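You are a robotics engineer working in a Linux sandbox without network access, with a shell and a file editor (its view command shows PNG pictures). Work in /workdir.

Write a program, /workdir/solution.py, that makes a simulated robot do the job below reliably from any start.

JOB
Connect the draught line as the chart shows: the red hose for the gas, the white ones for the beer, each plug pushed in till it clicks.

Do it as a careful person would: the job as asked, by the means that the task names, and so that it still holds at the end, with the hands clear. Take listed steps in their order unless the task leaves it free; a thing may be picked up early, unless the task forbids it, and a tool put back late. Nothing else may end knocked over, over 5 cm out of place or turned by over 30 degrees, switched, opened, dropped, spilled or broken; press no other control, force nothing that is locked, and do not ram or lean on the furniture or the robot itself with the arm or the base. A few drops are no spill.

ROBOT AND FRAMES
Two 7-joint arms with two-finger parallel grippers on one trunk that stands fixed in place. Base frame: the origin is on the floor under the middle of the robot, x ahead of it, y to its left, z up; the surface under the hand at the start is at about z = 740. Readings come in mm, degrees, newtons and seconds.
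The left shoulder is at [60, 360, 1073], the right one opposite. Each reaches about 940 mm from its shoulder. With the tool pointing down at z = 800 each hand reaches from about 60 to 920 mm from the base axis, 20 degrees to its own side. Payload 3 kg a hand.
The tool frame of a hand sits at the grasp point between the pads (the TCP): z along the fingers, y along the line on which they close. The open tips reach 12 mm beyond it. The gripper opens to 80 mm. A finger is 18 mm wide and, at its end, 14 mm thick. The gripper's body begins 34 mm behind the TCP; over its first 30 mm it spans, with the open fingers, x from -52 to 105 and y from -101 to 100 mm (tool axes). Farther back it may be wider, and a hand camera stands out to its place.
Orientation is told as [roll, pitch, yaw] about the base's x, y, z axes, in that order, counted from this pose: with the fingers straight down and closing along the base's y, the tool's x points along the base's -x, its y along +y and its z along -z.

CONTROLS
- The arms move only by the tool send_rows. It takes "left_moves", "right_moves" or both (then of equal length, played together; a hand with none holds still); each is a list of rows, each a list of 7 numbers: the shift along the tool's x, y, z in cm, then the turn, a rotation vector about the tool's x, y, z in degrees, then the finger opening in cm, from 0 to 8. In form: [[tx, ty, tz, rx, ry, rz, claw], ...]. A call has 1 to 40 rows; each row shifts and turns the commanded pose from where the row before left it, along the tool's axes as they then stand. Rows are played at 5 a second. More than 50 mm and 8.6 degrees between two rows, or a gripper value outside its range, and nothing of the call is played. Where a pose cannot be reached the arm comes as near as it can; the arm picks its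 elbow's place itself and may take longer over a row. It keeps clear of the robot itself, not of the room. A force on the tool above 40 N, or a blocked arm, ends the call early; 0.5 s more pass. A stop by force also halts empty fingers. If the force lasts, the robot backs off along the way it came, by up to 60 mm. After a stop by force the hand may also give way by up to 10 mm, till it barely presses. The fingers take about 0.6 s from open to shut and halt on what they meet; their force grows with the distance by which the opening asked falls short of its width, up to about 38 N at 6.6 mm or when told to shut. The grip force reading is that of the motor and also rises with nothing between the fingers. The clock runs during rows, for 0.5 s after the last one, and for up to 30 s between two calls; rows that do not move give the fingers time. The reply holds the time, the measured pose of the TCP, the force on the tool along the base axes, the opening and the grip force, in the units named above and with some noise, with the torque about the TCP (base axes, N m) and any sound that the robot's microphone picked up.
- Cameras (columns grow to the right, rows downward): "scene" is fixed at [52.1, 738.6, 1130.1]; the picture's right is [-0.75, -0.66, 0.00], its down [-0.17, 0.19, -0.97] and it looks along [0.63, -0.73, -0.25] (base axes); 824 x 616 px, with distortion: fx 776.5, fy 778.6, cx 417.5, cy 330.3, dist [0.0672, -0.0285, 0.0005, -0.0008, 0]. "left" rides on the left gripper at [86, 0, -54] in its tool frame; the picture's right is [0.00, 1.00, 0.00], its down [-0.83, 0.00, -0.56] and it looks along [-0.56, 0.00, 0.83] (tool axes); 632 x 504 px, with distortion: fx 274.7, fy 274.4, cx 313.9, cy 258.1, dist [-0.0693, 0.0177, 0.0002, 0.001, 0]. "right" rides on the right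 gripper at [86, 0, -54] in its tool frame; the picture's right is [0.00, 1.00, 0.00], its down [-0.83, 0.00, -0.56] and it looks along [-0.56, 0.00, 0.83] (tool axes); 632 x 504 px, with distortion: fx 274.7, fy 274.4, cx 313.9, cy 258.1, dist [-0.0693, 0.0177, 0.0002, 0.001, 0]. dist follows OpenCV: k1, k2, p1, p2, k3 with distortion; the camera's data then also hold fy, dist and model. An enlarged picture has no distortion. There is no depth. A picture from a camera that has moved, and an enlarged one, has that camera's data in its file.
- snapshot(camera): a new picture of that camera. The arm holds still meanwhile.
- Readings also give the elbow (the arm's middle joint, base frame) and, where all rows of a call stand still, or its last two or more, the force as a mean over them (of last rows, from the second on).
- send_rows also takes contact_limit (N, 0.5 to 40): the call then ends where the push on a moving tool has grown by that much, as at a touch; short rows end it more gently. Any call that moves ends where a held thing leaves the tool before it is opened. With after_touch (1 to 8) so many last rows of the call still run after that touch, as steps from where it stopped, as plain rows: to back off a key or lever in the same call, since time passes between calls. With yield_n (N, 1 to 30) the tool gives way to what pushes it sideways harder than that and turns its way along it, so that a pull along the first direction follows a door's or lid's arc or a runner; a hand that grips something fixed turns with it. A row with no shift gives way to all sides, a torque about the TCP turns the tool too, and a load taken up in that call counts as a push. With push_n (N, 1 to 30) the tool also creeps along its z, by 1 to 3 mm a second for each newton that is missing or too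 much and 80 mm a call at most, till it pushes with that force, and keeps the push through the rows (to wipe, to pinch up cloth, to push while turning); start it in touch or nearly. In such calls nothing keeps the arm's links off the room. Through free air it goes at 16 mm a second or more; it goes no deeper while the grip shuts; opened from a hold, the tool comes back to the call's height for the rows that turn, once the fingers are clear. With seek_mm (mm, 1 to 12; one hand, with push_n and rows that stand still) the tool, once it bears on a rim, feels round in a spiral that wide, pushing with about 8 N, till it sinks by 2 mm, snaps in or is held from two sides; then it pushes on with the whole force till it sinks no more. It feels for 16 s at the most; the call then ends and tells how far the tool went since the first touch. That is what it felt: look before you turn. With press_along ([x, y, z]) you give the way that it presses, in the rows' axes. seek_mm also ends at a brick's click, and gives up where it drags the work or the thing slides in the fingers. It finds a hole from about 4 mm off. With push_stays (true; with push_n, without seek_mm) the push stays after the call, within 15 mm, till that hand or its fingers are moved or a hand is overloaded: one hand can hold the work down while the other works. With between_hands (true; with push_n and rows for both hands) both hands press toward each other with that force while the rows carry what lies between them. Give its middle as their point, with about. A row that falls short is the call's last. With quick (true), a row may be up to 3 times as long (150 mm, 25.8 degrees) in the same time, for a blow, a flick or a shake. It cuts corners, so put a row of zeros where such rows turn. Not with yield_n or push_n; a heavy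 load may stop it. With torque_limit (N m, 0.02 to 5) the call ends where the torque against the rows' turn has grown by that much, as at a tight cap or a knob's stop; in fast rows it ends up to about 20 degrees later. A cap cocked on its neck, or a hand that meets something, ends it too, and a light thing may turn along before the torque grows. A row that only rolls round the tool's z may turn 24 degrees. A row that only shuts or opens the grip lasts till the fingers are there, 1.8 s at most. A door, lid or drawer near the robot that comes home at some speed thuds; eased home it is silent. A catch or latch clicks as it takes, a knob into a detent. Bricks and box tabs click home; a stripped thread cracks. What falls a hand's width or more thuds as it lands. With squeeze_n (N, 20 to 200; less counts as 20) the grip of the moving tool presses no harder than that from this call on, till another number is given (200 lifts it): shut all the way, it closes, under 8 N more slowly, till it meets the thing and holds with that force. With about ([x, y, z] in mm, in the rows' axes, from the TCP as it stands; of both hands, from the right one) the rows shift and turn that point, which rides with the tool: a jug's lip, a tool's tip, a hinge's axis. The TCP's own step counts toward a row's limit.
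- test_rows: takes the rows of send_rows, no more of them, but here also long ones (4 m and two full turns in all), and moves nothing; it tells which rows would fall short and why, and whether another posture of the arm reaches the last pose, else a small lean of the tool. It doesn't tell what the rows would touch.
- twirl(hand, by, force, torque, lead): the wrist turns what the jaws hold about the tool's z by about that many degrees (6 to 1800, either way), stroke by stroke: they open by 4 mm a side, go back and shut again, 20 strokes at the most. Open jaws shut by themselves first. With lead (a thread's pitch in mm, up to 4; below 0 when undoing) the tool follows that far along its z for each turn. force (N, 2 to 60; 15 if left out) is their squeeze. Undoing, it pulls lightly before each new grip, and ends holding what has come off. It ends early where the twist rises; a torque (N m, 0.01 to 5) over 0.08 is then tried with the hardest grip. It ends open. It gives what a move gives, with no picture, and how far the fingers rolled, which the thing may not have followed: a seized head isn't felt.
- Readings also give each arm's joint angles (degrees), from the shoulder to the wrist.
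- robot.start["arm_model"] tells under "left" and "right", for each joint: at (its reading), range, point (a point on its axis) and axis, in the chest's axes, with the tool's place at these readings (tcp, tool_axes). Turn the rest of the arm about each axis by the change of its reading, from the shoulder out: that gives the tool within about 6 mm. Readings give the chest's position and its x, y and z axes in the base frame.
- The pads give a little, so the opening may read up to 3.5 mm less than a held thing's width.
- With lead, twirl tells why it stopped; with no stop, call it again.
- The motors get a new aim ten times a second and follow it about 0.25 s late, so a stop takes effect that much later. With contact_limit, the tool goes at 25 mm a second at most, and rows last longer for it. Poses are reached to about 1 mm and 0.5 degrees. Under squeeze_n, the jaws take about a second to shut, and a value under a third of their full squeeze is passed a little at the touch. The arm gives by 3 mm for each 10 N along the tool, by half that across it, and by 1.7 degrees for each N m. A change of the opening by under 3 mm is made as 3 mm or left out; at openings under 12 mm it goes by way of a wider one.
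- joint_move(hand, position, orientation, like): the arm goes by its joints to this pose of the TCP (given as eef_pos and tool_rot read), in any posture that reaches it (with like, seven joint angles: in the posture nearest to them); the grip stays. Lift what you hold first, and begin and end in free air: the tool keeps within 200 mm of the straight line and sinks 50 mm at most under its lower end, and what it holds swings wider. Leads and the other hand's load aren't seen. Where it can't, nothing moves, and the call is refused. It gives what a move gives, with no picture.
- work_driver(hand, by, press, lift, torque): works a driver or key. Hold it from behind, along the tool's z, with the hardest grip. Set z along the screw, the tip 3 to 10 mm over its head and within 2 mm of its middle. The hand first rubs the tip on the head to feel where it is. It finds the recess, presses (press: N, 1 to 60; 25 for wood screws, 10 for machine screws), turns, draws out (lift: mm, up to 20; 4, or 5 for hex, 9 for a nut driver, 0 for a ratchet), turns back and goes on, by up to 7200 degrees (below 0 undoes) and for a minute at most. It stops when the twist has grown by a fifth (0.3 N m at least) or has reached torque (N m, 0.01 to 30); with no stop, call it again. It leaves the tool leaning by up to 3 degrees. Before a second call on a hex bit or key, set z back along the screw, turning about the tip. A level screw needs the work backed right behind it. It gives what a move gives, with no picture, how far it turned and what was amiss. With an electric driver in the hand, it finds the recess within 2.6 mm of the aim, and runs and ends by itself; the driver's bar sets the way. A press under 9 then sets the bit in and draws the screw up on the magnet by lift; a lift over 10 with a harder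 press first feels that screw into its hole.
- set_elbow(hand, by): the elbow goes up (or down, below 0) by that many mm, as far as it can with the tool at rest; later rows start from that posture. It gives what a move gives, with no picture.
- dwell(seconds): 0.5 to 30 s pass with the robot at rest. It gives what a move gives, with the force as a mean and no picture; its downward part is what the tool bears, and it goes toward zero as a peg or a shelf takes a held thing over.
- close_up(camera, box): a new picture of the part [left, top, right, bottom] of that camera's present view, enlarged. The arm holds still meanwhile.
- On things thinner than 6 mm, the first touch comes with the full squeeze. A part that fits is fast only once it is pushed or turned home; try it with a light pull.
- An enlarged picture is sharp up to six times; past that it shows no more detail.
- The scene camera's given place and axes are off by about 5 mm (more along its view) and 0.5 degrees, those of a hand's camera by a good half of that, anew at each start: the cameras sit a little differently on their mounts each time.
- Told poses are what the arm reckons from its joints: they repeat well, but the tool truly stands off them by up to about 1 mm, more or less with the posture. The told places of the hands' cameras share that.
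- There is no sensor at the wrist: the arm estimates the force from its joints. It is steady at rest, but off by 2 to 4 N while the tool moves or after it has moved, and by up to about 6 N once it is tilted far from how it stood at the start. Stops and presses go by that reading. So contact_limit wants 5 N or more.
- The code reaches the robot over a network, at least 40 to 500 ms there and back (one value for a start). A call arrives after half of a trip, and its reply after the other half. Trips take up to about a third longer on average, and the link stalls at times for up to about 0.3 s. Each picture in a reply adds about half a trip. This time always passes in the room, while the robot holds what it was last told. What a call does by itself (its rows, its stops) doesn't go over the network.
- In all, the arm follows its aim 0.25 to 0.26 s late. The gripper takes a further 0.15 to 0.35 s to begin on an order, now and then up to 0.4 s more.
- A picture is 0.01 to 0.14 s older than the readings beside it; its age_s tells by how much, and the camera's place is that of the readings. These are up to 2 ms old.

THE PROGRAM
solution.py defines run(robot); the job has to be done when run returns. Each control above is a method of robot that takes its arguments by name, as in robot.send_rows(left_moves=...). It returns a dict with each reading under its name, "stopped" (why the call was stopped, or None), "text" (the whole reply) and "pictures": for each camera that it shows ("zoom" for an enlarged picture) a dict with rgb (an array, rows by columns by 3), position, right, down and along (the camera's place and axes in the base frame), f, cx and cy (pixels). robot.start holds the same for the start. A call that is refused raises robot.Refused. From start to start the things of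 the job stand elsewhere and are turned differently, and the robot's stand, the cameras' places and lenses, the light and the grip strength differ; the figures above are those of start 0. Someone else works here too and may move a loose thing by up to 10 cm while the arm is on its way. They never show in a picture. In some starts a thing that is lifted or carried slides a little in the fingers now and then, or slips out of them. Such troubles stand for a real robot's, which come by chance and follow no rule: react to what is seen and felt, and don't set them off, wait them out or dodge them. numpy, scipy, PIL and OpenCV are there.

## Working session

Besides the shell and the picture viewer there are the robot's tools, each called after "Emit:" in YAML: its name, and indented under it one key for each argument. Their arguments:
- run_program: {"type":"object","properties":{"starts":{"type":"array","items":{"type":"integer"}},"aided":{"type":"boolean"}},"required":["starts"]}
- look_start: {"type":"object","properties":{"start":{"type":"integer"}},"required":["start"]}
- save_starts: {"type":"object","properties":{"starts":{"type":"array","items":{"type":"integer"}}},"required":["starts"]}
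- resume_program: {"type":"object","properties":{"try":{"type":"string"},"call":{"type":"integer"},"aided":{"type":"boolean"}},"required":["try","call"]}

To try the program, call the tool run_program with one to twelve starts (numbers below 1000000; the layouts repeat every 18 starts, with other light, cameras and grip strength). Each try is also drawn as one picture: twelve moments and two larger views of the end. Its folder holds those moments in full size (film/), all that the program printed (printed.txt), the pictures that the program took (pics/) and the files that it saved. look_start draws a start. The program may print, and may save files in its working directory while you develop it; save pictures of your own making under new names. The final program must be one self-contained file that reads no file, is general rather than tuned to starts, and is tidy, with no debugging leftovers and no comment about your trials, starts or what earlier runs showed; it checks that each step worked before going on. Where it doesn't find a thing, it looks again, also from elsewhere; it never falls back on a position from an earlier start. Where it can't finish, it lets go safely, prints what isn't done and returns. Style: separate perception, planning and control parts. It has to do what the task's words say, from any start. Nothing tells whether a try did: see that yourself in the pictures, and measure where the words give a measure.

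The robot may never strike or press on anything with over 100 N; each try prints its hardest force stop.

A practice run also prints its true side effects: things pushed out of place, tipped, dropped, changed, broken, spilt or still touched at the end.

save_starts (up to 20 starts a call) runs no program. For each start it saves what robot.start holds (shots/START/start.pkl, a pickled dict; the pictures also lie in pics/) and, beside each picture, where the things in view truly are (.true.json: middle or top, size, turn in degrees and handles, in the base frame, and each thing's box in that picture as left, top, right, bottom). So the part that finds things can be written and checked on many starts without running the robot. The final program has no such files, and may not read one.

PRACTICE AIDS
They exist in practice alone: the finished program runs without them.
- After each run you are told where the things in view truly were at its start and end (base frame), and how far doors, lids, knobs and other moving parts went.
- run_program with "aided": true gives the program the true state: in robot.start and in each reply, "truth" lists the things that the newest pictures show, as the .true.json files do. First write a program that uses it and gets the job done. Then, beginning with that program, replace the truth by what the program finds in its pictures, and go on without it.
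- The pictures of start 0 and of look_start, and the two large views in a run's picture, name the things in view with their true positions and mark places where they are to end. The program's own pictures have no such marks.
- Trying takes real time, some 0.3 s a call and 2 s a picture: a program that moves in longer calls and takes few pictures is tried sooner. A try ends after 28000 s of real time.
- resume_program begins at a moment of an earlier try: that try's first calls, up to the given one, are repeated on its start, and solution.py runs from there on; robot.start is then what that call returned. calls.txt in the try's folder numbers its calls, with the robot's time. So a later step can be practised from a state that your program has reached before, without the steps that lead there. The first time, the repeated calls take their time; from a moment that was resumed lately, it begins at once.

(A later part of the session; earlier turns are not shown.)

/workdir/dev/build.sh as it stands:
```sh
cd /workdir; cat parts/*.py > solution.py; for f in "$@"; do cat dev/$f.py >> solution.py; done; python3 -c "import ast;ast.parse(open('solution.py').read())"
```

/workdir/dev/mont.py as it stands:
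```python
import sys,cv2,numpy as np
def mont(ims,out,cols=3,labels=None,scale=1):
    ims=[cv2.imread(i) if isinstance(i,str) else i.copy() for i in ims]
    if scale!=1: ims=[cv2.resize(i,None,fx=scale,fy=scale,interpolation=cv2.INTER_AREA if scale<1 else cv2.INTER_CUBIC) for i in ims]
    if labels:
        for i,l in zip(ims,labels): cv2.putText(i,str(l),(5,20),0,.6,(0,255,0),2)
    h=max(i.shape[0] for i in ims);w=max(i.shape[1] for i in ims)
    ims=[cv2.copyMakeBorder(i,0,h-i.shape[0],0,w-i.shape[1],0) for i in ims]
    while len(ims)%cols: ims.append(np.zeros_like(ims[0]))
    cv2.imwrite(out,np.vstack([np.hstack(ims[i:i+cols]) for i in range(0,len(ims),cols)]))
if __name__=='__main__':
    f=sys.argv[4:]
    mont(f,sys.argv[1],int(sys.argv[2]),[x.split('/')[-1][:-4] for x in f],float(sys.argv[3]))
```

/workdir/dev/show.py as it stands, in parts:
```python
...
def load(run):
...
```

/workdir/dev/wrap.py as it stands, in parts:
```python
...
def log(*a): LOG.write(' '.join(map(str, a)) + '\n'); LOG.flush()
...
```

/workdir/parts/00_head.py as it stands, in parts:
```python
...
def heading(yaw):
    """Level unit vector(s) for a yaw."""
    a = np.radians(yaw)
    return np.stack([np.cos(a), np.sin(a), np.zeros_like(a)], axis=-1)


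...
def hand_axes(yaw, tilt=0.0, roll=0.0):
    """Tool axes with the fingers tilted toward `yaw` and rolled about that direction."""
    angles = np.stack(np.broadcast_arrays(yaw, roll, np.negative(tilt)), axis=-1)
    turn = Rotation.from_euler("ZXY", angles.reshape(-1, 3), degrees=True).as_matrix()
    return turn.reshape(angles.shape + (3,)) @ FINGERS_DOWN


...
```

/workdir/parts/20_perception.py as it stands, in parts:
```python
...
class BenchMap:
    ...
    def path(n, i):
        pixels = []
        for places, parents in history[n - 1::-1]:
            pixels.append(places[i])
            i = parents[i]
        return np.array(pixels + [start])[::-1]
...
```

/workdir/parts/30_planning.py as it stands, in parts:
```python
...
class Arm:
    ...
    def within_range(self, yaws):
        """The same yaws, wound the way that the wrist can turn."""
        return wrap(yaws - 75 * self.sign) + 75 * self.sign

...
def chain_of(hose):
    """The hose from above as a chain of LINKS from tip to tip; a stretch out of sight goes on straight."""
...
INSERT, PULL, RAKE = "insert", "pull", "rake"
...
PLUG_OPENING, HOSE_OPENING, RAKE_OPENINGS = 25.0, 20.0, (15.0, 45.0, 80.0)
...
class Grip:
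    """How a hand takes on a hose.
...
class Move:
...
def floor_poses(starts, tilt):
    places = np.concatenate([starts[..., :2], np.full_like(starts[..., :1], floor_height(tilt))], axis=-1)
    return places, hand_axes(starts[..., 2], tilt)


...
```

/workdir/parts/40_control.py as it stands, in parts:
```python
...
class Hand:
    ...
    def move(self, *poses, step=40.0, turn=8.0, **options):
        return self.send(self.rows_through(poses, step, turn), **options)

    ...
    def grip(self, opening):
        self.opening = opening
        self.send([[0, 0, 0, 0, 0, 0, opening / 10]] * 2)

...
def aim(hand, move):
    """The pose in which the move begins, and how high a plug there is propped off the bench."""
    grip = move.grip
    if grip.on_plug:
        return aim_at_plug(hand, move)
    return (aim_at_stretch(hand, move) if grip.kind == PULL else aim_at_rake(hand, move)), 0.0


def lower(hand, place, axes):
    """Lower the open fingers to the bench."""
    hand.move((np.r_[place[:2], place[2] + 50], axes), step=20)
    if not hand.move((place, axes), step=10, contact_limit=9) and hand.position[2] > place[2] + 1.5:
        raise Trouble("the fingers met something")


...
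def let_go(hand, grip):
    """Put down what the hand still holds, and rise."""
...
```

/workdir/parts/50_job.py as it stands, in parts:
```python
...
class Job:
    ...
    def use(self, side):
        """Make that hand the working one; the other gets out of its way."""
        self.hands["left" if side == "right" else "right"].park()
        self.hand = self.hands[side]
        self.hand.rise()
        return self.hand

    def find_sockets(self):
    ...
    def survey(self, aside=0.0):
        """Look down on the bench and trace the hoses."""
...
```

```bash
cd /workdir && cat > dev/e7.py <<'EOF'

def run(robot):
    job = Job(robot); job.find_sockets(); job.survey(); shots = []
    def hoist(hi, endk, goal, yaw, height, film=False):
        sc = job.scene; hose = hi(sc.hoses); k = endk(hose); end = hose.ends[k]
        side = 'left' if end.yaw < 0 else 'right'; hand = job.use(side)
        y0 = hand.arm.within_range(end.yaw)
        g = Grip(PULL, side, np.r_[end.centre[:2] - 6 * heading(y0)[:2], y0], PLUG_OPENING, 0, 25.0, 21 * k, 6.0)
        m = Move(hose, g, np.linspace(g.start, np.r_[goal, yaw], 4), 0, chain_of(hose))
        REC.append(('move', dict(hose=sc.hoses.index(hose), grip=vars(g), controls=m.controls, cost=0, outcome=m.outcome, ok=True)))
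        (place, axes), _ = aim(hand, m); lower(hand, place, axes); hand.grip(0.0)
        for h in (100, 150, 200, 250, height) if film else (height,):
            hand.move((place + h * Z, axes), step=15)
            if film: shots.append(robot.snapshot(camera='scene')['pictures']['scene']['rgb'])
        p2, a2 = floor_poses(np.r_[goal, yaw], 25.0)
        hand.move(((place + p2) / 2 + height * Z, hand_axes((y0 + yaw) / 2, 10)), (p2 + height * Z, a2), step=15, turn=5)
        robot.dwell(seconds=1.0)
        for h in (height, 200, 130, 60, 3) if film else (3,):
            hand.move((p2 + h * Z, a2), step=12)
            if film: shots.append(robot.snapshot(camera='scene')['pictures']['scene']['rgb'])
        let_go(hand, g); job.survey()
    red = lambda H: [h for h in H if h.colour == 'red'][0]
    front = lambda h: int(h.ends[1].centre[0] < h.ends[0].centre[0])
    leftmost = lambda h: int(h.ends[1].centre[1] > h.ends[0].centre[1])
    back_white = lambda H: max([h for h in H if h.colour == 'white'], key=lambda h: h.points[:, 0].mean())
    try:
        hoist(red, front, (590, 200), 0.0, 300, True)
        hoist(back_white, front, (590, -80), 0.0, 300)
        hoist(red, leftmost, (570, 60), -70.0, 300)
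    except Exception: log(traceback.format_exc())
    pickle.dump(shots, open('shots.pkl', 'wb'))
    pickle.dump(dict(start={k: v for k, v in robot.start.items() if k != 'pictures'}, rec=REC), open('rec.pkl', 'wb'))
EOF
sh dev/build.sh wrap e7
```

```text
(no output)
```

Emit:
run_program:
  starts: [0]
  aided: true

```text
start 0: the program ran to its end; ended at 129 s after 91 calls; force stops 0; side effects: none; picture: runs/017_start0/film.png
truly, at the start (base frame, mm): red hose middle [642.0, 176.0, 744.0]; hose plug middle [573.0, 66.0, 748.0], turned -22.0 degrees; hose plug middle [622.0, 40.0, 748.0], turned -19.0 degrees; white hose middle [482.0, 223.0, 744.0]; hose plug middle [448.0, 93.0, 748.0], turned 1.0 degrees; hose plug middle [504.0, 90.0, 748.0], turned 1.0 degrees; white hose middle [599.0, -208.0, 744.0]; hose plug middle [579.0, -75.0, 748.0], turned 0.0 degrees; hose plug middle [635.0, -79.0, 748.0], turned 0.0 degrees; white hose middle [491.0, -154.0, 744.0]; hose plug middle [476.0, -20.0, 748.0], turned -2.0 degrees; hose plug middle [532.0, -26.0, 748.0], turned -2.0 degrees; notched divider middle [515.0, 395.0, 780.0], turned 0.0 degrees; stubby bottle middle [647.0, 407.0, 824.0], turned -15.0 degrees; thumb nut middle [462.0, 480.0, 747.0], turned -90.0 degrees; locking peg middle [517.0, 496.0, 749.0], turned -90.0 degrees
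truly, at the end (base frame, mm): red hose middle [474.0, 211.0, 749.0]; hose plug middle [600.0, 199.0, 749.0], turned 2.0 degrees; hose plug middle [609.0, 257.0, 749.0], turned 6.0 degrees; white hose middle [482.0, 223.0, 744.0]; hose plug middle [448.0, 93.0, 748.0], turned 12.0 degrees; hose plug middle [504.0, 90.0, 748.0], turned 4.0 degrees; white hose middle [473.0, -121.0, 750.0]; hose plug middle [599.0, -80.0, 749.0], turned -180.0 degrees; hose plug middle [608.0, -171.0, 749.0], turned 171.0 degrees; white hose middle [491.0, -154.0, 744.0]; hose plug middle [476.0, -21.0, 748.0], turned 101.0 degrees; hose plug middle [532.0, -26.0, 748.0], turned 87.0 degrees; thumb nut middle [462.0, 480.0, 747.0], turned -90.0 degrees; notched divider middle [515.0, 395.0, 780.0], turned 0.0 degrees; locking peg middle [517.0, 496.0, 749.0], turned -90.0 degrees; locking peg middle [565.0, 512.0, 749.0], turned -90.0 degrees
```

```bash
cd /workdir && export OMP_NUM_THREADS=1; grep -E "PRINT|SCENE|Error|Trouble|stopped|heard" runs/017_start0/log.txt | cut -c1-170; python3 dev/show.py runs/017_start0; cp view/m.png view/a.png; python3 - <<'EOF'
import pickle,sys;sys.path.insert(0,'/workdir/dev')
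from mont import mont
S=pickle.load(open('/workdir/runs/017_start0/shots.pkl','rb'))
mont([s[120:616,180:640,::-1].copy() for s in S],'/workdir/view/m.png',5,scale=.7)
EOF
```

```text
SCENE () [('r', [], 437, 107, True, []), ('w', [], 437, 105, True, []), ('w', [], 433, 111, True, []), ('w', [], 432, 24, True, [])] strays 0
SCENE () [('r', [], 439, 31, True, []), ('w', [], 432, 106, True, []), ('w', [], 437, 45, True, [0]), ('w', [], 433, 31, True, [])] strays 0
SCENE () [('r', [], 439, 34, True, []), ('w', [], 437, 33, True, [0]), ('w', [], 432, 52, True, [3]), ('w', [], 435, 31, True, [])] strays 0
    raise Trouble(f"the {self.side} hand cannot get there: {refusal}") from None
<run_path>.Trouble: the right hand cannot get there: it found no way there; nothing moved
```

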